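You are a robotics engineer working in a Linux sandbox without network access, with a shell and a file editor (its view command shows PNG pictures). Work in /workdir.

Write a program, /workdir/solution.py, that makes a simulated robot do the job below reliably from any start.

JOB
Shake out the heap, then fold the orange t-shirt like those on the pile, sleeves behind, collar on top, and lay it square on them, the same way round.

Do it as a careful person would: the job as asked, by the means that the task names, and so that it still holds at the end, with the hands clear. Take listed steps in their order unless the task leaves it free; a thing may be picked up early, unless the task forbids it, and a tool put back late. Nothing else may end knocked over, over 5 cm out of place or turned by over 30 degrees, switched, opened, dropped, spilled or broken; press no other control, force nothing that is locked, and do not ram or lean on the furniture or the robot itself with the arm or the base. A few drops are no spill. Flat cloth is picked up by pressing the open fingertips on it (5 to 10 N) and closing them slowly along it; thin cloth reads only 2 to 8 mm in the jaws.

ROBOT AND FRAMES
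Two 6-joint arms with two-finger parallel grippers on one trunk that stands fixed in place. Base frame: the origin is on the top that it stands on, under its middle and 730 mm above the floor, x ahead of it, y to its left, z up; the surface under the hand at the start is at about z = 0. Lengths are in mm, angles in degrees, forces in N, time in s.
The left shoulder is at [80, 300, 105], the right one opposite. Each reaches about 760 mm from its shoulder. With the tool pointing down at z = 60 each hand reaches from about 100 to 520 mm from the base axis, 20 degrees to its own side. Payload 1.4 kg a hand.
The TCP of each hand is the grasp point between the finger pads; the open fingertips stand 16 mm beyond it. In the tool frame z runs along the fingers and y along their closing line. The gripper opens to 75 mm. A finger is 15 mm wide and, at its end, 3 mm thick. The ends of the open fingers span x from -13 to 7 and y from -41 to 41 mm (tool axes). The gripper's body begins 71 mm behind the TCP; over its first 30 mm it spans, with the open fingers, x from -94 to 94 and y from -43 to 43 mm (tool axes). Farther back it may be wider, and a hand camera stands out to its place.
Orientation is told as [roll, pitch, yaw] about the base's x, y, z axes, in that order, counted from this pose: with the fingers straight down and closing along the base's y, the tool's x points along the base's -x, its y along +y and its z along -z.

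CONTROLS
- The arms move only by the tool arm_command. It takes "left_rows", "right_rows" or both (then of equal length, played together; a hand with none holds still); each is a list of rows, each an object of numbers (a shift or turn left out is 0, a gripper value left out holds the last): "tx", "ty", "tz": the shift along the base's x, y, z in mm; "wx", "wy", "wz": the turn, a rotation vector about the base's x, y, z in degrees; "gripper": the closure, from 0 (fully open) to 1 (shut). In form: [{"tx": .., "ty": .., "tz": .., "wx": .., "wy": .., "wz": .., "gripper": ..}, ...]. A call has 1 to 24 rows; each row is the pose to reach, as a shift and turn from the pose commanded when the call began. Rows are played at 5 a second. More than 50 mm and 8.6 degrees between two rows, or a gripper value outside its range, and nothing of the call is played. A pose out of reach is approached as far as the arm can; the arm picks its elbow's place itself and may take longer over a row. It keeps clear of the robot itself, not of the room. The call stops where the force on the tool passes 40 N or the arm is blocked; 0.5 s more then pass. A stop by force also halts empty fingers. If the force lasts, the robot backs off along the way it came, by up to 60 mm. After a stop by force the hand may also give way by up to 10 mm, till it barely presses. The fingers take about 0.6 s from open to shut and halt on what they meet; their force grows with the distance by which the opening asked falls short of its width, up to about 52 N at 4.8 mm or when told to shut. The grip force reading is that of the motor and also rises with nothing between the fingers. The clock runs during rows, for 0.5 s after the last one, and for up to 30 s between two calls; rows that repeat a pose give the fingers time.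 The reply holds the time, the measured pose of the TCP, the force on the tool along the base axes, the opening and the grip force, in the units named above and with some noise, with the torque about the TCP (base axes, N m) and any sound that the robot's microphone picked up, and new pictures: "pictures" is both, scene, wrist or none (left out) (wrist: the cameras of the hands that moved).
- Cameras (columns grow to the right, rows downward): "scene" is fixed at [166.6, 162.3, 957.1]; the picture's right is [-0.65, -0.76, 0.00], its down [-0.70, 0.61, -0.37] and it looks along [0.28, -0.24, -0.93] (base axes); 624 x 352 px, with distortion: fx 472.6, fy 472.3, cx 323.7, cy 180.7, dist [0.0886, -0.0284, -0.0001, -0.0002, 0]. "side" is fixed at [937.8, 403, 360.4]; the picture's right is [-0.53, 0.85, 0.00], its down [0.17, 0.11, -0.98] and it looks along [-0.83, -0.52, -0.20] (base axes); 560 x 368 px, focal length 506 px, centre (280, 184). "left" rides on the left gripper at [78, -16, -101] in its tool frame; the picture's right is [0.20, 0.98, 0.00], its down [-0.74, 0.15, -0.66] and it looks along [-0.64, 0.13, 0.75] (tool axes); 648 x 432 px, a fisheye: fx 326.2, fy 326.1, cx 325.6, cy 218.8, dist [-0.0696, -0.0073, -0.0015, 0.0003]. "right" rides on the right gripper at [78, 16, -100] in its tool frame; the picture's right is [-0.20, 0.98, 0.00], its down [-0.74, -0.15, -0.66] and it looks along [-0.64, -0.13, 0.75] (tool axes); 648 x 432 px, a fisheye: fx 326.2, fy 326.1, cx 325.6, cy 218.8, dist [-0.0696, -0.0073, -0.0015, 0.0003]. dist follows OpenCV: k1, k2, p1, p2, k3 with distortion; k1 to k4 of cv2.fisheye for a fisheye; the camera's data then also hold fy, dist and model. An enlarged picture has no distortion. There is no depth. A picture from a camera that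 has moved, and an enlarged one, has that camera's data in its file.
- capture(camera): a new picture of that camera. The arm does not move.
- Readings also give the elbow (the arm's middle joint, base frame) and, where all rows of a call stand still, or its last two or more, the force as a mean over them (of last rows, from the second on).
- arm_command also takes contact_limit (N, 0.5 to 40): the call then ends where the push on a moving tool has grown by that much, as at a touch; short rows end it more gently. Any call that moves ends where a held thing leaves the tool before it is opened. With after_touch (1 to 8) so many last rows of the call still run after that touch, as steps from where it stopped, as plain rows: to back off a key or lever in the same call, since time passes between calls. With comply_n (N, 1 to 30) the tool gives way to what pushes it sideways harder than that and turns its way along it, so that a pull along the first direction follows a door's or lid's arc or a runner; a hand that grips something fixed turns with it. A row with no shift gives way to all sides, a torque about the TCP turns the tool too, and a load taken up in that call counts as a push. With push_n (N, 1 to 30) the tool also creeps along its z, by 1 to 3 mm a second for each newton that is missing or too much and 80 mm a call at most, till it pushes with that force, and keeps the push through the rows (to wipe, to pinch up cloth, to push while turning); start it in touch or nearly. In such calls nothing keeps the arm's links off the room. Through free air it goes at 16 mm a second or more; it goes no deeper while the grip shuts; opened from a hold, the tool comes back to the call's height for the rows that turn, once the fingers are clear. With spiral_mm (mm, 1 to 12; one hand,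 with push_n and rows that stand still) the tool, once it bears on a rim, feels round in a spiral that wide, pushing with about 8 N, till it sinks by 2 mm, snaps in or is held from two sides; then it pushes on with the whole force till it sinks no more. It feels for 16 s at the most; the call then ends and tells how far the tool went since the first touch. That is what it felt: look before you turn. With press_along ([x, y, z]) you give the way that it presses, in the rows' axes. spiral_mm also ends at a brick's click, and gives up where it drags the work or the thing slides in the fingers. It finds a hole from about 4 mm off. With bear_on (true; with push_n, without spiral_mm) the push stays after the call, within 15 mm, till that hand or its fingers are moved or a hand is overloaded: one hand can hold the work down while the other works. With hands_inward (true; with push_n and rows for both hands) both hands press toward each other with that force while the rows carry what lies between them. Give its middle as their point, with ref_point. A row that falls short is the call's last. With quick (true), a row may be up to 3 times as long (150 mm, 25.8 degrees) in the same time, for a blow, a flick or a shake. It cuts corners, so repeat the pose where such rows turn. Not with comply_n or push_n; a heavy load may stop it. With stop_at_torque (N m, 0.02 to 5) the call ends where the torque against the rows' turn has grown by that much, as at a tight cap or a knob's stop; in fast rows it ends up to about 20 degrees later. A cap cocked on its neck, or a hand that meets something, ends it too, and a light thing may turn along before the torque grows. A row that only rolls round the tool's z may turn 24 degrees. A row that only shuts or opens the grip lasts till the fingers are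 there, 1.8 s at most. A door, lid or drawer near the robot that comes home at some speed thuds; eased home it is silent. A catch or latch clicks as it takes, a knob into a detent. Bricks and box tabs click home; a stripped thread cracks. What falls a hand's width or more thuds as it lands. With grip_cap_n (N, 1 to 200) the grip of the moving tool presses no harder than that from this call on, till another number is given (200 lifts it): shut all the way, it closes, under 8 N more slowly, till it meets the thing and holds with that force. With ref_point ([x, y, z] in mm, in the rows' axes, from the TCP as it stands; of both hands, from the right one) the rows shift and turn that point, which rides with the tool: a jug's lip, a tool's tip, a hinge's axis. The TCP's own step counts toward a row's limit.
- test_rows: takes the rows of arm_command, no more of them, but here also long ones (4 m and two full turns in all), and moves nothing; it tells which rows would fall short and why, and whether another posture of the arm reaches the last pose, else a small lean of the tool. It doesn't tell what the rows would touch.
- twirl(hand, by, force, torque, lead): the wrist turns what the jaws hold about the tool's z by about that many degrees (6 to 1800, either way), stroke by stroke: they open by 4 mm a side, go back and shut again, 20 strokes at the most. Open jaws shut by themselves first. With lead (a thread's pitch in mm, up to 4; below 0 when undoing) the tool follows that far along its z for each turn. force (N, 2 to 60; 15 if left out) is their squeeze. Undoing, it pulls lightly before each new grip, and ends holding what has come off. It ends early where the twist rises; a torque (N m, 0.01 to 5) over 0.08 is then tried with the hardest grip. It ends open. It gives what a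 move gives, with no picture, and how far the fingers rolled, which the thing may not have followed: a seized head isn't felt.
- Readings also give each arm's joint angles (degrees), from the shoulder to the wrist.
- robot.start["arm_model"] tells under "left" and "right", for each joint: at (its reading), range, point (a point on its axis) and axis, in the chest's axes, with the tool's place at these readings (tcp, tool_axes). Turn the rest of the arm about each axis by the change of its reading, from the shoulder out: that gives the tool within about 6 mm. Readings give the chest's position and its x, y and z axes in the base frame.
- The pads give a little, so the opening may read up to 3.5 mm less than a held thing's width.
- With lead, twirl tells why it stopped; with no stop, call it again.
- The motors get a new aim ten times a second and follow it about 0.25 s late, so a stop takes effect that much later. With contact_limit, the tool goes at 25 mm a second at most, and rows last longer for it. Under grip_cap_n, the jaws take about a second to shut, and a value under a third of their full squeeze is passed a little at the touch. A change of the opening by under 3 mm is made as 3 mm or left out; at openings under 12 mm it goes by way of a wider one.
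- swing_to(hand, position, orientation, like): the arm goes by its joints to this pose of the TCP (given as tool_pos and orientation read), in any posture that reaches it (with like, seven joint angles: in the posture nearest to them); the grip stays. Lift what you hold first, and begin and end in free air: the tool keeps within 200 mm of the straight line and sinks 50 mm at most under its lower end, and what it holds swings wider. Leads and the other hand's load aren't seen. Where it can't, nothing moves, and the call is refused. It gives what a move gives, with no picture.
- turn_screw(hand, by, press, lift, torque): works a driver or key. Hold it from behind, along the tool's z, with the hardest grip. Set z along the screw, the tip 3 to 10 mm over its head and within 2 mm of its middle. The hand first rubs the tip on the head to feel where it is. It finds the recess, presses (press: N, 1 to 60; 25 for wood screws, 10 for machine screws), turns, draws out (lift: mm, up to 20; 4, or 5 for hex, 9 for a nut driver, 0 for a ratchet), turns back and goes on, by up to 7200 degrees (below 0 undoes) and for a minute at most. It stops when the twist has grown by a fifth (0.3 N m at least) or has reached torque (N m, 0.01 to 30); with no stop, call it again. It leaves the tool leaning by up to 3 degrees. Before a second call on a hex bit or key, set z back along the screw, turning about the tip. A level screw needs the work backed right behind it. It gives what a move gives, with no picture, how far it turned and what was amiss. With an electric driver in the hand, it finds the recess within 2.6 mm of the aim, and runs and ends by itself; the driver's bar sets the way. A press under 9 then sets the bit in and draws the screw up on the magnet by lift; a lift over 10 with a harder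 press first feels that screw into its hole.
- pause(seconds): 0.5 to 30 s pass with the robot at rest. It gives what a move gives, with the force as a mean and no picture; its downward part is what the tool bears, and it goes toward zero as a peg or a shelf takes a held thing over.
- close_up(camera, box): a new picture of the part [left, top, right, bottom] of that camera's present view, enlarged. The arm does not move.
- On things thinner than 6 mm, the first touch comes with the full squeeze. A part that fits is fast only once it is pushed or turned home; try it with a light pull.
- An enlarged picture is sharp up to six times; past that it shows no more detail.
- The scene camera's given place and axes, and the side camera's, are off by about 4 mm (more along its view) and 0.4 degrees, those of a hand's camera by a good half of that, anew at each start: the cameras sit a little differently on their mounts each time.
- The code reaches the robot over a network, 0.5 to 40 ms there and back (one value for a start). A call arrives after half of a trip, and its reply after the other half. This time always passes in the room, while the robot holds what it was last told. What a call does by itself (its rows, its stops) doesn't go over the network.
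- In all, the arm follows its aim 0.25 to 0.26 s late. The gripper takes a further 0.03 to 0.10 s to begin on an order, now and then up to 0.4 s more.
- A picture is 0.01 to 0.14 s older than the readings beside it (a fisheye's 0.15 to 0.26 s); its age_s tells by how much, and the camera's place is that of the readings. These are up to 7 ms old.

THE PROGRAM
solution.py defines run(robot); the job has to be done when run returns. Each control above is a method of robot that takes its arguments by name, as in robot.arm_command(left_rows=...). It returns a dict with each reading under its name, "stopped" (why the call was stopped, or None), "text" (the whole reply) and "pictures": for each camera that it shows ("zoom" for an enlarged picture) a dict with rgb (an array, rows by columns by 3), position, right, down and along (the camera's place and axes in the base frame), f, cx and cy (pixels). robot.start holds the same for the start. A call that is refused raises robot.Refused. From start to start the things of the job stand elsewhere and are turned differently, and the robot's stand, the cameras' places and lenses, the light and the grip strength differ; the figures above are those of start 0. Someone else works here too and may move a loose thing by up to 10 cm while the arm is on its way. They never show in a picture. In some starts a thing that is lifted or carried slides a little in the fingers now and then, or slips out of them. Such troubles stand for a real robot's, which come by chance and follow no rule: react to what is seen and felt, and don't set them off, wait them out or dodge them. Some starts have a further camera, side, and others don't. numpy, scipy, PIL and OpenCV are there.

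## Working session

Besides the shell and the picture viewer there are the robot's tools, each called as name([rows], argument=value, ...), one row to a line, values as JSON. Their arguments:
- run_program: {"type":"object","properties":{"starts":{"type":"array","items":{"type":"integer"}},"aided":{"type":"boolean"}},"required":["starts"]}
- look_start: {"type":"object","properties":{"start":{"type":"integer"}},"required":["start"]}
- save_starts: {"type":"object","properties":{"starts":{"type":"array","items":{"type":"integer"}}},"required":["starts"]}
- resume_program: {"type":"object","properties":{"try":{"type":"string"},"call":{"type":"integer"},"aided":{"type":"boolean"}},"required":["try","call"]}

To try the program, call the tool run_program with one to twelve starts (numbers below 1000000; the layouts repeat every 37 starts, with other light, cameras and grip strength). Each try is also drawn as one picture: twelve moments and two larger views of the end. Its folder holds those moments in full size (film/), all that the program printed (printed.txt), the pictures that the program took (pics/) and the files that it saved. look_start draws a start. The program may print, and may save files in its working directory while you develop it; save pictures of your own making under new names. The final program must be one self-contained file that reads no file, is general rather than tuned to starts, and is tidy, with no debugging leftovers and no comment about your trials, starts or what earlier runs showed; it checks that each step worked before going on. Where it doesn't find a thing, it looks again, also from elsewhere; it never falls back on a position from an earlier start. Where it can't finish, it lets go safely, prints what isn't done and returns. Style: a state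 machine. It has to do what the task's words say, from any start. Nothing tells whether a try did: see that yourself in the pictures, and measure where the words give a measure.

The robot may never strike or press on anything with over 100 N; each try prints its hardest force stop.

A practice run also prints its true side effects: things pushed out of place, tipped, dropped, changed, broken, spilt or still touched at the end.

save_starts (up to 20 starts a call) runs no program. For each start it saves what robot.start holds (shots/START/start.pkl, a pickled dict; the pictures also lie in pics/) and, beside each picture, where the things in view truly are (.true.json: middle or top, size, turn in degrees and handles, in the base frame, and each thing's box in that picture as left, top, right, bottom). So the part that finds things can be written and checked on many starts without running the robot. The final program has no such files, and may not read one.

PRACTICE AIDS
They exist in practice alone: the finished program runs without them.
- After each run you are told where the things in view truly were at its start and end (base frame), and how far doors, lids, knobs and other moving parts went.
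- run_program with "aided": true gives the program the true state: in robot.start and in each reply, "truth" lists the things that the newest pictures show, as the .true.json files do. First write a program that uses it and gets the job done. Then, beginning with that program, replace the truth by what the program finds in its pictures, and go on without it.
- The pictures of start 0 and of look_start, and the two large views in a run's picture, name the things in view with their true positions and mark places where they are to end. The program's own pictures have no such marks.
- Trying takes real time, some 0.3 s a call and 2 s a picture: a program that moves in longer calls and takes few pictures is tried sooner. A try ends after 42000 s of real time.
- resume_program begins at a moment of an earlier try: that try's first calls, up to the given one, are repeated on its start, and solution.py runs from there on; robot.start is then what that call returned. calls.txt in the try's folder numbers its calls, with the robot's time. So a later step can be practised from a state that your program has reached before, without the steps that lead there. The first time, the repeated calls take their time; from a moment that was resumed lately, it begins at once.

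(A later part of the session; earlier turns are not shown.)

```bash
cd /workdir/dev; cat src/g_shirt.py src/j_job.py
```

```text
# ---------------------------------------------------------------- the shirt as seen

def mirrored(half):
    """A line that runs from the right side to the left, given by its left half."""
    half = np.array(half, float)
    return np.vstack([half[:0:-1] * [1.0, -1.0], half])


class Pattern:
    """A stretch of outline, with the cloth on its left, as points on and beside it and their depths in the cloth."""

    def __init__(self, corners, margin=3.0):
        lengths = np.r_[0.0, np.cumsum(norm(np.diff(corners, axis=0)))]
        line = between(corners, np.interp(np.linspace(0, lengths[-1], 60), lengths, np.arange(len(corners))))
        inward = left_of(unit(np.gradient(line, axis=0)))
        self.points = np.vstack([line - margin * inward, line + 3.0 * inward])
        self.depths = np.repeat([-margin, 3.0], len(line))
        self.turn_step = np.degrees(1.0 / norm(line).mean())


# The flat shirt, counted from the middle of its hem toward the collar.
LENGTH, HALF_WIDTH, WAIST, ARMPIT = 405.0, 152.0, 185.0, 225.0
HALF_STRIP = 80.0       # how far from the middle the sides are folded in
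CHEST_LENGTH = 142.0    # from the lower edge of the printed dot to the back of the collar
HOLD = 110.0            # how far from its fold the folded shirt is held
HEM_END = Pattern(mirrored([[0, 0], [0, HALF_WIDTH - 3], [130, HALF_WIDTH]])[::-1], 20.0)
COLLAR_END = Pattern(mirrored([[0, 0], [2, 30], [13, 53], [-1, 78]]))


class Sight:
    """The outline of the largest thing in a mask of a mosaic."""

    def __init__(self, mosaic, mask):
        self.mosaic, self.grid = mosaic, mosaic.grid
        self.outline = self.grid.outline(opened(closed(mask, 3), 1))
        if self.outline is None or len(self.outline) < 120:
            raise Lost("a shirt is not where it was")
        self.mask = self.grid.fill(self.outline)
        self.depth = depth_in(self.mask, self.grid.step)
        self.points = self.grid.points[self.mask]
        self.area = len(self.points) * self.grid.step ** 2
        in_view = depth_in(np.pad(self.mosaic.seen[1:-1, 1:-1], 1), self.grid.step)
        self.whole = (self.grid.sample(in_view, self.outline) < 4.0).sum() < 30

    def within(self, tip, radius=36.0):
        """A place for a pinch: the middle of the cloth near a point of the outline."""
        return self.points[norm(self.points - tip) < radius].mean(0)

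    def tips(self):
        return cv2.approxPolyDP(cv2.convexHull(self.outline.astype(np.float32)), 22.0, True)[:, 0].astype(float)

    def nearest(self, point):
        return self.outline[norm(self.outline - point).argmin()]

    def tip_near(self, point, outward):
        return self.outline[(self.outline @ unit(outward) - 0.5 * norm(self.outline - point)).argmax()]

    def reach(self, frame, asides):
        """How far ahead the cloth reaches in a frame, at each of these distances aside; NaN where there is none."""
        u, v = frame.local(self.outline).T
        return np.array([max(u[np.abs(v - aside) < 3.0], default=np.nan) for aside in asides])

    def midline(self, guess, low, high):
        """The frame along the middle of the cloth within a stretch of a guessed frame."""
        stations = np.linspace(low, high, 12)
        middles = (self.reach(guess.turned(90.0), -stations) - self.reach(guess.turned(-90.0), stations)) / 2
        slope, aside = np.polyfit(stations, np.nan_to_num(middles), 1)
        return Frame(guess.place([0.0, aside]), guess.bearing + np.degrees(np.arctan(slope)))

    def find(self, pattern, near=None, slack=np.inf):
        """The frame in which a pattern fits the outline best, and the misfit.

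        Near a given frame, straying from it by the slack counts like a mm of misfit.
        """
        def misfits(poses):
            spots = poses[..., None, :2] + pattern.points @ turn(2, -poses[..., 2])[..., :2, :2]
            return np.sqrt(np.minimum((self.grid.sample(self.depth, spots) - pattern.depths) ** 2, 900.0).mean(-1))

        def costs(poses):
            return np.hypot(misfits(poses), norm(poses - [*near.origin, near.bearing]) / slack if near else 0.0)

        if near:
            origins, bearings = Grid(near.origin, 54.0, 6.0).spots, near.bearing + np.arange(-24, 25, 6)
        else:
            origins, bearings = self.outline[::5], np.arange(0.0, 360.0, 6.0)
        poses = np.c_[np.repeat(origins, len(bearings), 0), np.tile(bearings, len(origins))]
        poses = poses[np.argsort(costs(poses))[:24]]
        moves = np.array(list(itertools.product((0, -1, 1, -2, 2), repeat=3))) * [1.0, 1.0, pattern.turn_step]
        for step in (3.0, 2.0, 1.0, 0.5):
            poses = poses + step * moves[costs(poses[:, None] + step * moves).argmin(1)]
        best = poses[costs(poses).argmin()]
        return Frame(best[:2], wrap(best[2])), misfits(best)

    def printed(self):
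        """A mask of the light print on the shirt's front: a dot with lettering under it."""
        tint, inner = self.mosaic.tint, self.depth > 8.0
        return inner & (tint[..., 1] > np.median(tint[inner][:, 1]) + 0.35) & ~is_orange(tint - [0.04, 0.0, 0.0])

    def shows_print(self):
        return self.printed().sum() > 100

    def dot(self):
        return self.grid.points[opened(self.printed() & (blueness(self.mosaic.tint) < -0.35), 2)]

    def collar_shortfall(self, frame):
        """By how much the collar, to which a frame leads, falls short of its place beyond the printed dot."""
        if len(self.dot()) < 40:
            return CHEST_LENGTH
        collar = np.median(np.nan_to_num(self.reach(frame, [-25.0, 0.0, 25.0])))
        return CHEST_LENGTH - collar + np.percentile(frame.local(self.dot())[:, 0], 5)

    def creasing(self, zone):
        """How dark the darkest furrows in a zone of the plain cloth are, in the middling view."""
        zone, darkness = zone & (self.depth > 14.0) & (depth_in(self.printed(), self.grid.step) < -8.0), []
        for tint, detail in zip(self.mosaic.tints, self.mosaic.details):
            seen = zone & (detail > 0) & (depth_in(is_orange(tint - [0.04, 0.0, 0.0]), self.grid.step) > 8.0)
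            if seen.sum() > 0.6 * zone.sum():
                light = cv2.GaussianBlur(tint[..., 0].astype(np.float32), (0, 0), 1.0)
                darkness.append(np.percentile(cv2.morphologyEx(light, cv2.MORPH_BLACKHAT, disc(7))[seen], 99))
        return np.median(darkness or 0.0)


def look_at_shirt(eyes, around, z=3.0, colour=is_orange):
    """Look at the place around these points, and further where the shirt goes on beyond what was seen."""
    around, views, count = np.asarray(around, float)[:, :2], [], 3
    for _ in range(3):
        grid = Grid(around, 30.0, 50.0)
        near = depth_in(grid.hull(around), grid.step) > -30
        views += eyes.look(grid.points[near], count, z)
        mosaic = Mosaic(eyes, views, Grid(around, 150.0, 2.0), z)
        sight = Sight(mosaic, mosaic.mask(colour))
        if sight.whole:
            break
        around, count = sight.outline + 40.0 * unit(sight.outline - sight.points.mean(0)), 2
    return sight


@dataclass
class Body:
    """The outstretched shirt: its frame leads from the middle of the hem to the middle of the collar."""
    sight: Sight
    frame: Frame
    length: float
    collar_misfit: float

    def outermost(self, side, low, high):
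        """The point of the outline farthest out on a side (1 left, -1 right) within a stretch, in the body's frame."""
        local = self.frame.local(self.sight.outline)
        return local[np.where((local[:, 0] > low) & (local[:, 0] < high), side * local[:, 1], -np.inf).argmax()]

    def edges(self, side):
        """How far the cloth reaches to a side, at places from the hem up to the shoulder."""
        return np.array([side * self.outermost(side, u - 4, u + 4)[1] for u in np.linspace(30, self.length - 45, 14)])

    def cuffs(self, low=ARMPIT):
        return np.array([self.outermost(side, low, np.inf) for side in (1, -1)])

    def sleeve_reach(self):
        """How far the shorter of the sleeves stands out from the trunk."""
        return np.abs(self.cuffs()[:, 1]).min() - HALF_WIDTH

    def is_stretched(self):
        return self.collar_misfit < 9.0 and -42.0 < self.length - LENGTH < 32.0

    def is_strip(self):
        left, right = self.edges(1), self.edges(-1)
        even = (left + right).max() < 206.0 and (left + right)[5:9].mean() > 135.0
        return even and np.abs(left - right)[-6:].mean() < 28.0 and self.is_stretched()


def trace_body(sight, guess):
    """The body near a guessed frame, whether its sides are folded in or not."""
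    collar, misfit = sight.find(COLLAR_END, guess.ahead(np.nan_to_num(sight.reach(guess, [0.0])[0])), 5.0)
    frame = guess
    for _ in range(2):
        u, v = frame.local(sight.points).T
        hem = np.percentile(u[np.abs(v - np.median(v)) < 60.0], 1) - 4.0
        band = v[(u > hem + 20.0) & (u < hem + 50.0)]
        edges = np.array([np.percentile(band, 99) + 2.0, 2.0 - np.percentile(band, 1)])
        excess = edges - np.where(edges > (HALF_WIDTH + HALF_STRIP) / 2, HALF_WIDTH, HALF_STRIP)
        origin = frame.place([hem, (excess[0] - excess[1]) / 2])
        frame = Frame(origin, angle(collar.origin - origin))
    return Body(sight, frame, norm(collar.origin - frame.origin), misfit)


@dataclass
class Packet:
    """The folded shirt on the table: its frame leads from the middle of the fold to the collar."""
    sight: Sight
    frame: Frame
    length: float
    width: float
    flanks: np.ndarray      # how far the cloth reaches to the frame's right and left where the hands will hold it

    def shortfall(self):
        """How much length is missing where the collar stands up or lies turned back."""
        return self.sight.collar_shortfall(self.frame)

    def is_sound(self):
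        square = self.sight.area > 0.8 * self.length * self.width
        return square and 194.0 < self.length < 254.0 and 160.0 < self.width < 215.0 and self.shortfall() < 25.0


def trace_packet(sight, guess):
    """The packet near a guessed frame. Lettering that lies on the fold is taken into its outline."""
    ahead = guess.local(sight.outline)[:, 0]
    fold_end = sight.grid.hull(sight.outline[ahead < ahead.mean()]) & (redness(sight.mosaic.tint) > 0.3)
    sight = Sight(sight.mosaic, sight.mask | fold_end)
    frame = sight.midline(guess, *np.percentile(guess.local(sight.points)[:, 0], [12, 70]))
    low, high = np.percentile(frame.local(sight.points), [0.2, 99.8], axis=0) + [[-1.0], [1.0]]
    frame = Frame(frame.place([low[0], (low[1] + high[1]) / 2]), frame.bearing)
    flanks = np.ravel([sight.reach(frame.ahead(HOLD).turned(deg), [0.0]) for deg in (-90.0, 90.0)])
    return Packet(sight, frame, *(high - low), flanks)


# ---------------------------------------------------------------- the pile

# A folded shirt, counted from its middle; the frame leads from the collar to the fold.
PILE_RIM = PILE_TOP - 11.0
FOLDED_HALF = np.array([114.0, 94.0])
FOLDED = Pattern(mirrored([[107, 0], [105, 83], [-89, 90], [-103, 60], [-112, 50], [-102, 25], [-99, 0]]))
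COLLAR_EDGE = 2
NECK_OPENING = Grid([[-85.0, -30.0], [-40.0, 30.0]], 0.0, 5.0).points
CORNERS = np.array([[1.0, 1.0], [1.0, -1.0], [-1.0, -1.0], [-1.0, 1.0]])


def find_pile(eyes, around):
    """The frame of the pile's top shirt. Its collar shows in the outline, and by being darker than the chest."""
    sight = look_at_shirt(eyes, around, PILE_RIM, is_blue)
    middle, _, bearing = cv2.minAreaRect(sight.outline.astype(np.float32))

    def doubt(fit):
        neck, chest = (sight.grid.sample(sight.mosaic.tint, fit[0].place(k * NECK_OPENING)).mean() for k in (1, -1))
        return fit[1] + 5.0 * (neck - chest)

    pile, misfit = min((sight.find(FOLDED, Frame(np.array(middle), bearing + a)) for a in (0, 90, 180, 270)), key=doubt)
    if misfit > 7.0:
        raise Setback("the pile is not in plain sight")
    return pile


def follow_pile(mosaic, pile):
    """Where the pile has gone, if its top shirt shows outside its place from under the orange one; else None."""
    blue = mosaic.mask(is_blue)
    if opened(blue & (np.abs(pile.local(mosaic.grid.points)) > FOLDED_HALF + 14.0).any(-1), 2).sum() < 150:
        return None
    evidence = 1.0 * blue - (mosaic.seen & ~blue & ~mosaic.mask(is_orange))
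    spots = pile.place(Grid(CORNERS * FOLDED_HALF, -6.0, 6.0).spots)
    shifts = Grid([0.0, 0.0], 120.0, 5.0).spots
    scores = mosaic.grid.sample(evidence, spots + shifts[:, None]).mean(1) - norm(shifts) / 5000.0
    return Frame(pile.origin + shifts[scores.argmax()], pile.bearing)


class Stacked:
    """The shirt on the pile, measured in the pile's frame. Its edges are counted round from the fold."""

    def __init__(self, sight, pile):
        self.sight, self.pile = sight, pile
        frames = [pile.turned(90.0 * i) for i in range(4)]
        middles = np.array([frame.local(sight.points.mean(0))[1:] for frame in frames])
        asides = middles + np.outer([56.0, 70.0, 56.0, 70.0], np.linspace(-1.0, 1.0, 11))
        reaches = np.nan_to_num([sight.reach(frame, row) for frame, row in zip(frames, asides)])
        outermost = np.array([frame.local(sight.outline)[:, 0].max() for frame in frames])
        self.asides, self.edges = asides, reaches.copy()
        self.edges[COLLAR_EDGE] += outermost[COLLAR_EDGE] - reaches[COLLAR_EDGE].mean() - 3.0
        self.overhang = outermost - np.tile(FOLDED_HALF, 2)
        self.oversize = self.overhang[:2] + self.overhang[2:]
        self.bulges = outermost - np.percentile(reaches, 65, axis=1)
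        self.skew = np.degrees(np.mean((reaches[:, 0] - reaches[:, -1]) / np.ptp(asides, axis=1)))
        self.fill = sight.area / np.prod(outermost[:2] + outermost[2:])
        self.creasing = sight.creasing(pile.local(sight.grid.points)[..., 0] > 62.0 - outermost[COLLAR_EDGE])
        self.collar_shortfall = sight.collar_shortfall(frames[COLLAR_EDGE])
        collar, self.collar_misfit = sight.find(COLLAR_END, frames[COLLAR_EDGE].ahead(100.0))
        neck = (collar.origin + 2.0 * sight.dot().mean(0)) / 3.0 if len(sight.dot()) else collar.origin
        self.collar_aside = pile.local(neck)[1] - (outermost[1] - outermost[3]) / 2

    def lacks(self):
        """How far the points of each edge have to be drawn out. Some of the missing width unrolls by itself."""
        widths = self.edges + np.roll(self.edges, 2, 0)[:, ::-1]
        return widths / 2 - self.edges + 0.25 * np.maximum(2.0 * np.tile(FOLDED_HALF, 2)[:, None] - widths, 0.0)

    def pull(self, edge):
        """How far to draw an edge out, and by which point in its frame: nearer to the end that lacks more."""
        asides, lacks = self.asides[edge], self.lacks()[edge]
        slope = np.polyfit(asides, lacks, 1)[0]
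        offset = np.clip(slope * 6000.0 / max(lacks.mean(), 15.0), -50.0, 50.0)
        aside = asides.mean() + offset
        return lacks.mean() + slope * offset, np.array([np.interp(aside, asides, self.edges[edge]), aside])

    def is_folded(self):
< truncated lines 291-301 >
... that view."""
    corners, outward = pile.place(CORNERS * FOLDED_HALF), heading(pile.bearing + np.arange(0.0, 360.0, 90.0))
    z = PILE_TOP + 8.0
    views = [eyes.look_down(np.linspace(corners[1 - i], corners[-i], 5), outward[i], z) for i in range(4)]
    mosaic = Mosaic(eyes, views, Grid(corners, 150.0, 2.0), z)
    beyond = (mosaic.grid.points - pile.origin) @ outward.T - np.tile(FOLDED_HALF, 2)
    nearest = (np.moveaxis(beyond, -1, 0) - 1000.0 * (mosaic.details == 0)).argmax(0)
    return Stacked(Sight(mosaic, np.choose(nearest, is_orange(mosaic.tints)) & mosaic.seen), pile)


# ---------------------------------------------------------------- the job

HEM_SPAN = 283.0


class State(Enum):
    SURVEY = "the things have not been found"
    SHAKE_OUT = "the shirt is not shaken out flat"
    FOLD_SIDES = "the shirt's sides are not folded in"
    FOLD_IN_HALF = "the shirt is not folded in half"
    SMOOTH = "the collar does not lie flat"
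    STACK = "the shirt is not on the pile"
    SQUARE_UP = "the shirt does not lie neatly on the pile"
    LEFT_UNTIDY = "the shirt is folded and on the pile, but not neatly"
    DONE = "nothing is left to do"


# How often each state may be gone through.
PATIENCE = {State.SURVEY: 9, State.SHAKE_OUT: 70, State.FOLD_SIDES: 70, State.FOLD_IN_HALF: 14, State.SMOOTH: 30,
            State.STACK: 30, State.SQUARE_UP: 60}


class Hold(Enum):
    """What the shirt was held by when it was last laid down."""
    NONE, TIPS, HEM, HEM_TO_SWAP = range(4)


class Job:
    """The state machine. Each state looks at what the last one left, acts at most once and names the next state."""

    def __init__(self, robot):
        self.rig, self.table = Rig(robot), Table()
        self.eyes, self.hands = Eyes(self.rig), Hands(self.rig, self.table)
        self.visits = dict.fromkeys(State, 0)
        self.around = None          # points round the place where the shirt should be
        self.sight = None           # the last look, if nothing has been touched since
        self.pile = self.body = self.fold = None
        self.hold, self.lane, self.held_ends = Hold.NONE, None, None
        self.hem_holds = self.flat_lays = self.tucks = self.brushes = self.relays = 0    # in a row
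        self.rounds = 0

    # The states

    def survey(self):
        views = []
        for hand in HANDS:
            views += self.eyes.survey(hand, jitter=2.0 * (self.visits[State.SURVEY] - 1))
            if calibrate(self.rig, hand, views) < 8:
                raise Setback("a camera does not find the robot's feet")
        self.eyes.learn_colours(views)
        mosaic = self.table.chart(self.eyes, views)
        shirt, pile = (self.table.grid.outline((mosaic.share(colour) > 0.6) & (self.table.inland > 0))
                       for colour in (is_orange, is_blue))
        if shirt is None:
            raise Setback("the shirt is not in sight")
        self.around, self.sight = shirt, None
        if not (self.pile and self.covers_pile(shirt)):
            if pile is None:
                raise Setback("the pile is not in sight")
            self.pile = find_pile(self.eyes, pile)
        return State.SHAKE_OUT

    def shake_out(self):
        sight = self.look()
        if self.table.has_changed(sight) and self.visits[State.SURVEY] < 4:
            return State.SURVEY
        if self.hold is Hold.HEM_TO_SWAP and self.spread_by_hem(self.held_corners(sight)[::-1]):
            return State.SHAKE_OUT
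        if hem := self.find_hem(sight):
            self.body, self.tucks = trace_body(sight, sight.midline(hem, 30.0, 190.0)), 0
            if self.ready_to_fold():
                return State.FOLD_SIDES
            by_hem = self.hem_holds < (4 if self.body.sleeve_reach() > 24.0 else 2)
            if self.turn_face_down(sight, hem) if by_hem else self.spread_by_sleeves():
                return State.SHAKE_OUT
        if not self.spread_by_tips(sight, self.tip_pairs(sight)):
            self.fetch(sight)
        return State.SHAKE_OUT

    def fold_sides(self):
        self.body = trace_body(self.look(5.0), self.body.frame)
        if not self.body.is_stretched() or self.tucks > 8:
            return State.SHAKE_OUT
        tip = next_tuck(self.body)
        if tip is None:
            return State.FOLD_IN_HALF
        plan = plan_tuck(self.hands, self.body, tip)
        self.hold, self.hem_holds, self.flat_lays = Hold.NONE, 0, 0
        if not plan:
            return State.SHAKE_OUT
        self.tucks += 1
        self.make(plan, GENTLE)
        return State.FOLD_SIDES

    def fold_in_half(self):
        self.body = trace_body(self.look(5.0), self.body.frame)
        plan = self.body.is_strip() and plan_double(self.hands, self.body)
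        if not plan:
            return State.SHAKE_OUT
        self.make(plan, CARRYING)
        self.expect_packet(self.body.frame.ahead(WAIST + 60.0).turned(180.0))
        self.brushes = 0
        return State.SMOOTH

    def smooth(self):
        packet = trace_packet(self.look(10.0), self.fold)
        self.fold = packet.frame
        ruffled = self.brushes < (3 if packet.shortfall() > 16.0 else 1) and packet.sight.shows_print()
        if plan := ruffled and plan_brush(self.hands, packet.frame, 22.0 - 4.0 * self.brushes):
            self.sight, self.brushes = None, self.brushes + 1
            self.hands.brush(plan)
            return State.SMOOTH
        return State.STACK

    def stack(self):
        packet = trace_packet(self.look(10.0), self.fold)
        if self.covers_pile(packet.sight.points):
            return State.SQUARE_UP
        if not packet.is_sound():
            return State.SHAKE_OUT
        self.look_at_pile()
        for planner in (plan_carry, plan_ferry) if self.pile.origin[0] > 220.0 else (plan_ferry,):
            if plan := planner(self.hands, packet, self.pile):
                self.around = np.vstack([self.around, self.pile.place(CORNERS * FOLDED_HALF)])
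                self.rounds, self.relays = self.rounds + 1, 0
                self.make(plan, CARRYING, LANDING)
                return State.SQUARE_UP
            if plan := plan_slide(self.hands, packet, self.pile, planner):
                stroke, self.sight = next(iter(plan.values())).stroke, None
                self.hands.brush(plan)
                self.expect_packet(Frame(stroke.way[-1, :2], stroke.across[-1] - 90.0).ahead(-HOLD))
                return State.SMOOTH
        self.table.awkward_lanes.append(self.lane)
        return State.SHAKE_OUT

    def square_up(self):
        stacked = inspect_pile(self.eyes, self.pile)
        self.around = stacked.sight.outline
        if moved := follow_pile(stacked.sight.mosaic, self.pile):
            self.pile = moved
        if moved or not stacked.is_folded():
            return State.SHAKE_OUT
        pulls = {edge: stacked.pull(edge)[0] for edge in range(4) if edge != COLLAR_EDGE}
        for edge in sorted(pulls, key=pulls.get, reverse=True):
            helpful = stacked.flaw() > 0.8 + 0.03 * self.relays and pulls[edge] > 6.0 and self.relays < 6
            if plan := helpful and plan_relay(self.hands, stacked, edge):
                self.relays += 1
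                self.make(plan, CREEP)
                return State.SQUARE_UP
        if stacked.flaw() < min(0.9 + 0.04 * self.rounds, 1.0):
            return State.DONE
        can_redo = all(self.visits[state] < 0.8 * limit for state, limit in PATIENCE.items())
        return State.SHAKE_OUT if can_redo else State.LEFT_UNTIDY

    # Their parts

    def expect_packet(self, fold):
        self.fold, self.around = fold, fold.ahead(FOLDED_HALF[0]).place(CORNERS * FOLDED_HALF)

    def covers_pile(self, points):
        return (np.abs(self.pile.local(points)) < FOLDED_HALF + 10.0).all(1).any()

    def look_at_pile(self):
        before, self.pile = self.pile, find_pile(self.eyes, self.pile.place(CORNERS * FOLDED_HALF))
        if norm(self.pile.origin - before.origin) > 30.0:
            self.survey()

    def look(self, z=3.0):
        self.sight = self.sight or look_at_shirt(self.eyes, self.around, z)
        self.around = self.sight.outline
        return self.sight

    def make(self, plan, pace, landing=0):
        self.sight = None
        self.hands.pinch(plan)
        self.hands.carry(plan, pace, landing)

    def find_hem(self, sight):
        """The hem's frame or None. It is expected where it was held or hung lowest; elsewhere it has to fit better."""
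        searches = [(None, 7.0)]
        if self.hold in (Hold.HEM, Hold.TIPS):
            held = Frame(self.held_ends.mean(0), self.lane.bearing)
            searches.insert(0, (held if self.hold is Hold.HEM else held.ahead(300.0).turned(180.0), 10.5))
        for near, tolerance in searches:
            hem, misfit = sight.find(HEM_END, near)
            if misfit < tolerance:
                return hem
        return None

    def ready_to_fold(self):
        body = self.body
        trunk = body.frame.place(Grid([[20.0, -125.0], [body.length - 50.0, 125.0]], 0.0, 10.0).points)
        flat = body.is_stretched() and body.sight.grid.sample(body.sight.depth, trunk).min() > -8.0
        if not flat or body.collar_misfit > 7.0 or body.sight.shows_print():
            return False
        self.flat_lays += 1
        if body.sleeve_reach() < 24.0 / self.flat_lays or body.length < LENGTH - 8.0 - 8.0 * self.flat_lays:
            return False
        clear = self.table.grid.sample(self.table.room, trunk).min() > 0.0
        tucks = (plan_tuck(self.hands, body, cuff) for cuff in body.cuffs())
        if clear and plan_double(self.hands, body) and all(tucks):
            return True
        if self.hold is Hold.HEM:
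            self.table.awkward_lanes.append(self.lane)
        return False

    def pinch_place(self, sight, tip, radius=36.0):
        """A place for a pinch near a point of the outline, with the height of what bears it; NaN if that is unsure."""
        point = sight.within(tip, radius)
        on_pile = np.clip(self.pile.local(point), 22.0 - FOLDED_HALF, FOLDED_HALF - 22.0)
        if norm(self.pile.place(on_pile) - point) < 30.0:
            return at_height(self.pile.place(on_pile), PILE_TOP)
        distances = norm(sight.points - point) + 1000.0 * (self.table.grid.sample(self.table.room, sight.points) < 12.0)
        return at_height(sight.points[distances.argmin()], 0.0 if distances.min() < 45.0 else np.nan)

    def held_corners(self, sight):
        outward = unit(self.held_ends - self.held_ends.mean(0)) - 0.6 * heading(self.lane.bearing)
        return np.array([self.pinch_place(sight, sight.tip_near(*pair), 32.0) for pair in zip(self.held_ends, outward)])

    def tip_pairs(self, sight):
        """What hung lowest with each point held before, and then the pairs of tips that lie farthest apart."""
        pairs = sorted(itertools.combinations(sight.tips(), 2), key=lambda pair: -norm(pair[0] - pair[1]))
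        if self.hold is not Hold.TIPS:
            return pairs
        lowest = sight.outline[(sight.outline @ heading(self.lane.bearing)).argmax()]
        return [(lowest, sight.tip_near(end, end - sight.points.mean(0))) for end in self.held_ends] + pairs

    def lay(self, hold, plan, lane, newer_first=HANDS):
        self.sight, self.lane = None, lane
        self.hands.pinch(plan)
        self.hold = Hold.NONE
        self.around = [lane.place(hand, 460.0, out, 0.0)[:2] for hand in HANDS for out in (0.0, 390.0)]
        if hold is Hold.HEM_TO_SWAP:
            self.hands.carry(plan, 60.0)
        else:
            spread(self.hands, plan, lane, HEM_SPAN if hold is Hold.HEM else 520.0, hold is Hold.HEM)
        self.hold, self.held_ends = hold, np.array([self.hands.tip(hand)[:2] for hand in newer_first])

    def turn_face_down(self, sight, hem):
        """Hold the hem so that the shirt comes to lie face down, or else prepare that hold."""
        corners = np.array([self.pinch_place(sight, sight.nearest(hem.place([-5.0, side * 160.0])), 32.0)
                            for side in ((-1, 1) if sight.shows_print() else (1, -1))])
        if self.spread_by_hem(corners):
            return True
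        if not sight.shows_print() and self.body.length < LENGTH - 45.0:
            return self.spread_by_hem(corners[::-1])
        if found := plan_swap(self.hands, corners[::-1]):
            self.hem_holds = 0
            self.lay(Hold.HEM_TO_SWAP, *found)
        return bool(found)

    def spread_by_hem(self, corners):
        if found := self.hands.misses < 3 and plan_spread(self.hands, corners, HEM_SPAN, FLAT_SHAPE):
            self.lay(Hold.HEM, *found)
            self.hem_holds += 1
        return bool(found)

    def spread_by_sleeves(self):
        return self.spread_by_tips(self.body.sight, [self.body.frame.place(self.body.cuffs(ARMPIT + 50.0))])

    def spread_by_tips(self, sight, pairs):
        for pair in pairs[self.hands.misses // 2:][:10]:
            points = np.array([self.pinch_place(sight, tip) for tip in pair])
            order = min((1, -1), key=lambda o: abs(facing_of(points[::o])))
            apart = norm(points[0] - points[1])
            if found := apart > 110.0 and plan_spread(self.hands, points[::order], max(380.0, apart), LOOSE_SHAPE):
                self.hem_holds = 0
                self.lay(Hold.TIPS, *found, HANDS[::order])
                return True
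        return False

    def fetch(self, sight):
        lane = next(find_lanes(self.table, 380.0, LOOSE_SHAPE))
        for tip in self.rig.random.permutation(sight.outline)[:20]:
            point = self.pinch_place(sight, tip, 50.0)
            hand = min(HANDS, key=lambda h: abs(norm(point[:2] - NOMINAL[h].foot[:2]) - 300.0))
            if plan := plan_fetch(self.hands, hand, point, lane):
                self.hold = Hold.NONE
                self.around = np.vstack([self.around, plan[hand].stroke.way[-7:, :2]])
                self.make(plan, 70.0)
                return
        raise Setback("the shirt is out of reach")

    def run(self):
        steps = {State.SURVEY: self.survey, State.SHAKE_OUT: self.shake_out, State.FOLD_SIDES: self.fold_sides,
                 State.FOLD_IN_HALF: self.fold_in_half, State.SMOOTH: self.smooth, State.STACK: self.stack,
                 State.SQUARE_UP: self.square_up}
        state = State.SURVEY
        while self.visits[state] < PATIENCE.get(state, 0):
            self.visits[state] += 1
            try:
                state = steps[state]()
                self.hands.misses = 0
            except Setback as setback:
                print(f"Looking again, because {setback}.")
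                self.sight = None
                with suppress(Setback):
                    self.hands.set_down()
                self.hands.misses += 1
                state = State.SURVEY if isinstance(setback, Lost) else state
        with suppress(Setback):
            self.rig.park()
        if state is not State.DONE:
            print(f"Not done: {state.value}.")


def run(robot):
    Job(robot).run()
```

```bash
cd /workdir/dev; cat src/h_fold.py
```

```text
# ---------------------------------------------------------------- folding

def arc(start, end, height):
    phase = np.linspace(0.0, np.pi, 9)
    share = 0.35 * (1.0 - np.cos(phase)) + 0.3 * phase / np.pi
    return between([start, end], share) + np.outer(height * np.sin(phase), UP)


def next_tuck(body):
    """The point to fold in next, in the body's frame: both sides at the hem, then the sleeves."""
    for stretch, side in itertools.product(((42.0, 50.0), (ARMPIT, np.inf)), (1, -1)):
        tip = body.outermost(side, *stretch)
        if side * tip[1] > HALF_STRIP + 32.0:
            return tip
    return None


def plan_tuck(hands, body, tip):
    """A plan to turn a point of the edge over the fold line."""
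    side, strokes = np.sign(tip[1]), []
    inward = -side * heading(body.frame.bearing + 90.0)
    for inset in np.arange(10.0, 60.0, 8.0) + 4.0 * min(hands.misses, 2):
        start, radius = body.frame.place(tip) + inset * inward, abs(tip[1]) - inset - HALF_STRIP
        end = body.frame.place([tip[0] + 14.0 * (tip[0] > ARMPIT), side * (HALF_STRIP - radius + 2.0)])
        if hands.table.grid.sample(hands.table.room, start - 20.0 * inward) > -4.0:
            stroke = Stroke(arc(at_height(start, 2.0), at_height(end, 15.0), max(0.8 * radius, 15.0)), angle(inward),
                            opening=40.0, wipe=at_height(20.0 * inward, 0.0))
            strokes += [replace(stroke, leeway=30.0, slant=np.linspace(15.0 * (not hands.misses), -25.0, 9)), stroke]
    return hands.plan_either(*strokes[:4])


def upright(frame, profile):
    """A way in the upright plane along a frame, given as how far ahead and how high its points are."""
    return at_height(frame.place(np.multiply(profile, [1.0, 0.0])), np.transpose(profile)[1])


def plan_double(hands, body):
    """A plan to take the strip by its shoulders and lay them on the hem, which turns it face up.

    The hands first rise steeply, which draws the hem away from the robot, and part a little to keep the collar taut.
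    """
    frame, along = body.frame, heading(body.frame.bearing)
    for inset, span in itertools.product((14.0, 28.0, 42.0, 56.0, 76.0), (128.0, 144.0)):
        start = body.sight.reach(frame, [56.0, -56.0]).min() - inset - 5.0 * min(hands.misses, 2)
        end = 2.0 * body.length - start - np.interp(inset, [14.0, 42.0], [306.0, 336.0])
        points = at_height(frame.place([[start, span / 2], [start, -span / 2]]), 3.0)
        top = 190.0 - inset
        way = upright(frame, [[start, 3], [start - 5, 0.35 * top], [start - 10, 0.7 * top], [start - 20, top],
                              [0.7 * start + 0.3 * end, top + 5], [0.4 * start + 0.6 * end, 0.9 * top],
                              [end + 60, 0.68 * top], [end + 20, 0.4 * top], [end, 26]])
        strokes = abreast(points, way, np.full(9, frame.bearing), np.interp(range(9), [0, 2], [span, span + 16.0]),
                          toe_in=165.0, leeway=45.0, slant=np.interp(range(9), [3, 7], [0.0, -28.0]), strictness=3.0,
                          opening=46.0)
        for side, stroke in zip((1, -1), strokes.values()):
            stroke.wipe = at_height(10.0 * side * left_of(along) - 42.0 * along, 6.0)
        if plan := hands.table.grid.sample(hands.table.inland, points).min() > 22.0 and hands.plan(strokes):
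            return plan
    return None


def plan_brush(hands, fold, height):
    """A plan to stroke from the fold over the chest toward the collar, which lays the collar out flat."""
    way = upright(fold, [[65, height], [120, height], [175, height], [225, height + 12.0]])
    return hands.plan_either(*(Stroke(way[:count], fold.bearing + 90.0, 15.0, bank=-20.0, opening=JAWS)
                               for count in (4, 3)))


# ---------------------------------------------------------------- stacking

LANDING = 3     # the points at the end of a way to the pile that lead down onto it


def plan_carry(hands, packet, pile):
    """A plan for both hands to take the packet by its sides, through all layers, and lay it on the pile.

    The hands land moving ahead, so that the collar end trails.
    """
    points = at_height(packet.frame.place(np.c_[[HOLD, HOLD], (packet.flanks - 26.0) * [-1.0, 1.0]]), 3.0)
    raised = upright(Frame(points.mean(0)[:2], facing_of(points)), [[0, 3], [10, 35], [30, 75], [45, 120]])
    laid = upright(pile.ahead(packet.length / 2 + 7.0 - HOLD), [[-55, 135], [-38, 107], [-16, 80], [0, 62]])
    way = np.vstack([raised, np.linspace(at_height(raised[-1], laid[0, 2]), laid[0], 5)[1:-1], laid])
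    facings = np.interp(range(len(way)), [3, 7], [facing_of(points), pile.bearing])
    strokes = abreast(points, way, facings, norm(points[0] - points[1]), toe_in=90.0, leeway=5.0, strictness=30.0,
                      opening=66.0, press=8.0, thickness=5.5)
    for side, stroke in zip((1, -1), strokes.values()):
        stroke.bank = side * np.interp(range(len(way)), [0, 4], [-10.0, 15.0])
        stroke.wipe = at_height(-30.0 * heading(stroke.across[-1]), 0.0)
    # Slanting hands leave each other more room, but are less sure to catch the lowest layer.
    limits = np.interp(range(len(way)), [0, 3], [6.0 if hands.misses else 22.0, 38.0])
    for slants in sorted(itertools.product((6.0, 22.0, 38.0), repeat=2), key=sum):
        plan = hands.plan({h: replace(strokes[h], slant=np.minimum(slant, limits)) for h, slant in zip(HANDS, slants)})
        if plan and cost_of(plan) < 45.0:
            return plan
    return None


def plan_ferry(hands, packet, pile):
    """A plan for one hand to take the packet by a ridge across it and swing it round its foot to the pile.

    The packet hangs like a roof, and would curl under if it were lowered so. It is let go where it can still spread.
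    """
    hand, plans = hands_for(pile.origin)[0], []
    raised = upright(packet.frame.ahead(packet.length / 2), [[0, 3], [0, 40], [0, 90], [0, 135]])
    for height in (280.0, 250.0, 220.0):
        laid = upright(pile.ahead(10.0), np.linspace([0, height - 9.0], [0, height], LANDING + 1))
        for swing, rounds in itertools.product(swings(hand, raised[-1], laid[0]), (0.0, 360.0)):
            way = np.vstack([raised, raised[[-1] * 3], swing, laid])
            outward = NOMINAL[hand].bearing(way)
            twist = (pile.bearing + 180.0 - outward[-1] - packet.frame.bearing + outward[0]) % 360.0 - rounds
            across = packet.frame.bearing + outward - outward[0] + np.interp(range(len(way)), [3, 7], [0.0, twist])
            stroke = Stroke(way, across, 5.0, strictness=10.0, opening=70.0, press=10.0, thickness=6.0, level=True)
            plans.append(norm(way[:, :2]).min() > 125.0 and hands.plan({hand: stroke}))
        if plan := cheapest(plan for plan in plans if plan and cost_of(plan) < 45.0):
            return plan
    return None


def plan_slide(hands, packet, pile, plan_onward):
    """A plan to slide the packet, under open fingers, to the nearest place from which there is such a plan onward."""
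    middle, share = packet.frame.ahead(HOLD), np.linspace(0.0, 1.0, 6)
    moves = np.array(list(itertools.product(*[np.arange(-150.0, 151.0, 50.0)] * 2, np.arange(-60.0, 61.0, 30.0))))
    goals = [Frame(middle.origin + move[:2], middle.bearing + move[2]) for move in moves[np.argsort(norm(moves))[1:]]]
    spots = Grid(CORNERS * FOLDED_HALF, 0.0, 37.0).spots
    for goal in [g for g in goals if hands.table.grid.sample(hands.table.room, g.place(spots)).min() > 25.0][:60]:
        if plan_onward(hands, replace(packet, frame=goal.ahead(-HOLD)), pile):
            way = at_height(between([middle.origin, goal.origin], share), 4.0)
            # The cloth follows only a part of the hand's turn.
            across = middle.bearing + 90.0 + share * (goal.bearing - middle.bearing) * 1.4
            if plan := hands.plan_either(Stroke(way, across, strictness=20.0, opening=JAWS)):
                return plan
    return None


def plan_relay(hands, stacked, edge):
    """A plan to lift an edge of the shirt on the pile until its creases hang out, and to lay it in its place.

    The last bit of the way is left to the wipe of the opened fingers.
    """
    frame, height = stacked.pile.turned(90.0 * edge), 100.0 if edge % 2 else 70.0
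    lack, start = stacked.pull(edge)
    sideways = np.clip((stacked.overhang[edge - 1] - stacked.overhang[edge - 3]) / 2, -10.0, 10.0)
    shifts = np.outer([0.0, 0.0, 1.0, 1.0, 1.0, 1.0], [lack - 14.0, sideways])
    sag = np.outer([0.0, 0.06, 0.45, 0.18, 0.05, 0.0], [height, 0.0])
    way = at_height(frame.place(start + shifts - sag), PILE_TOP + height * np.array([0.03, 0.5, 1.0, 0.65, 0.35, 0.15]))
    stroke = Stroke(way, frame.bearing, 5.0, np.interp(range(6), [2, 4], [-6.0, -26.0]), strictness=10.0,
                    opening=60.0, press=8.0, wipe=at_height(36.0 * heading(frame.bearing), 0.0))
    return hands.plan_either(stroke, replace(stroke, leeway=30.0), replace(stroke, leeway=30.0, wipe=0.3 * stroke.wipe))
```

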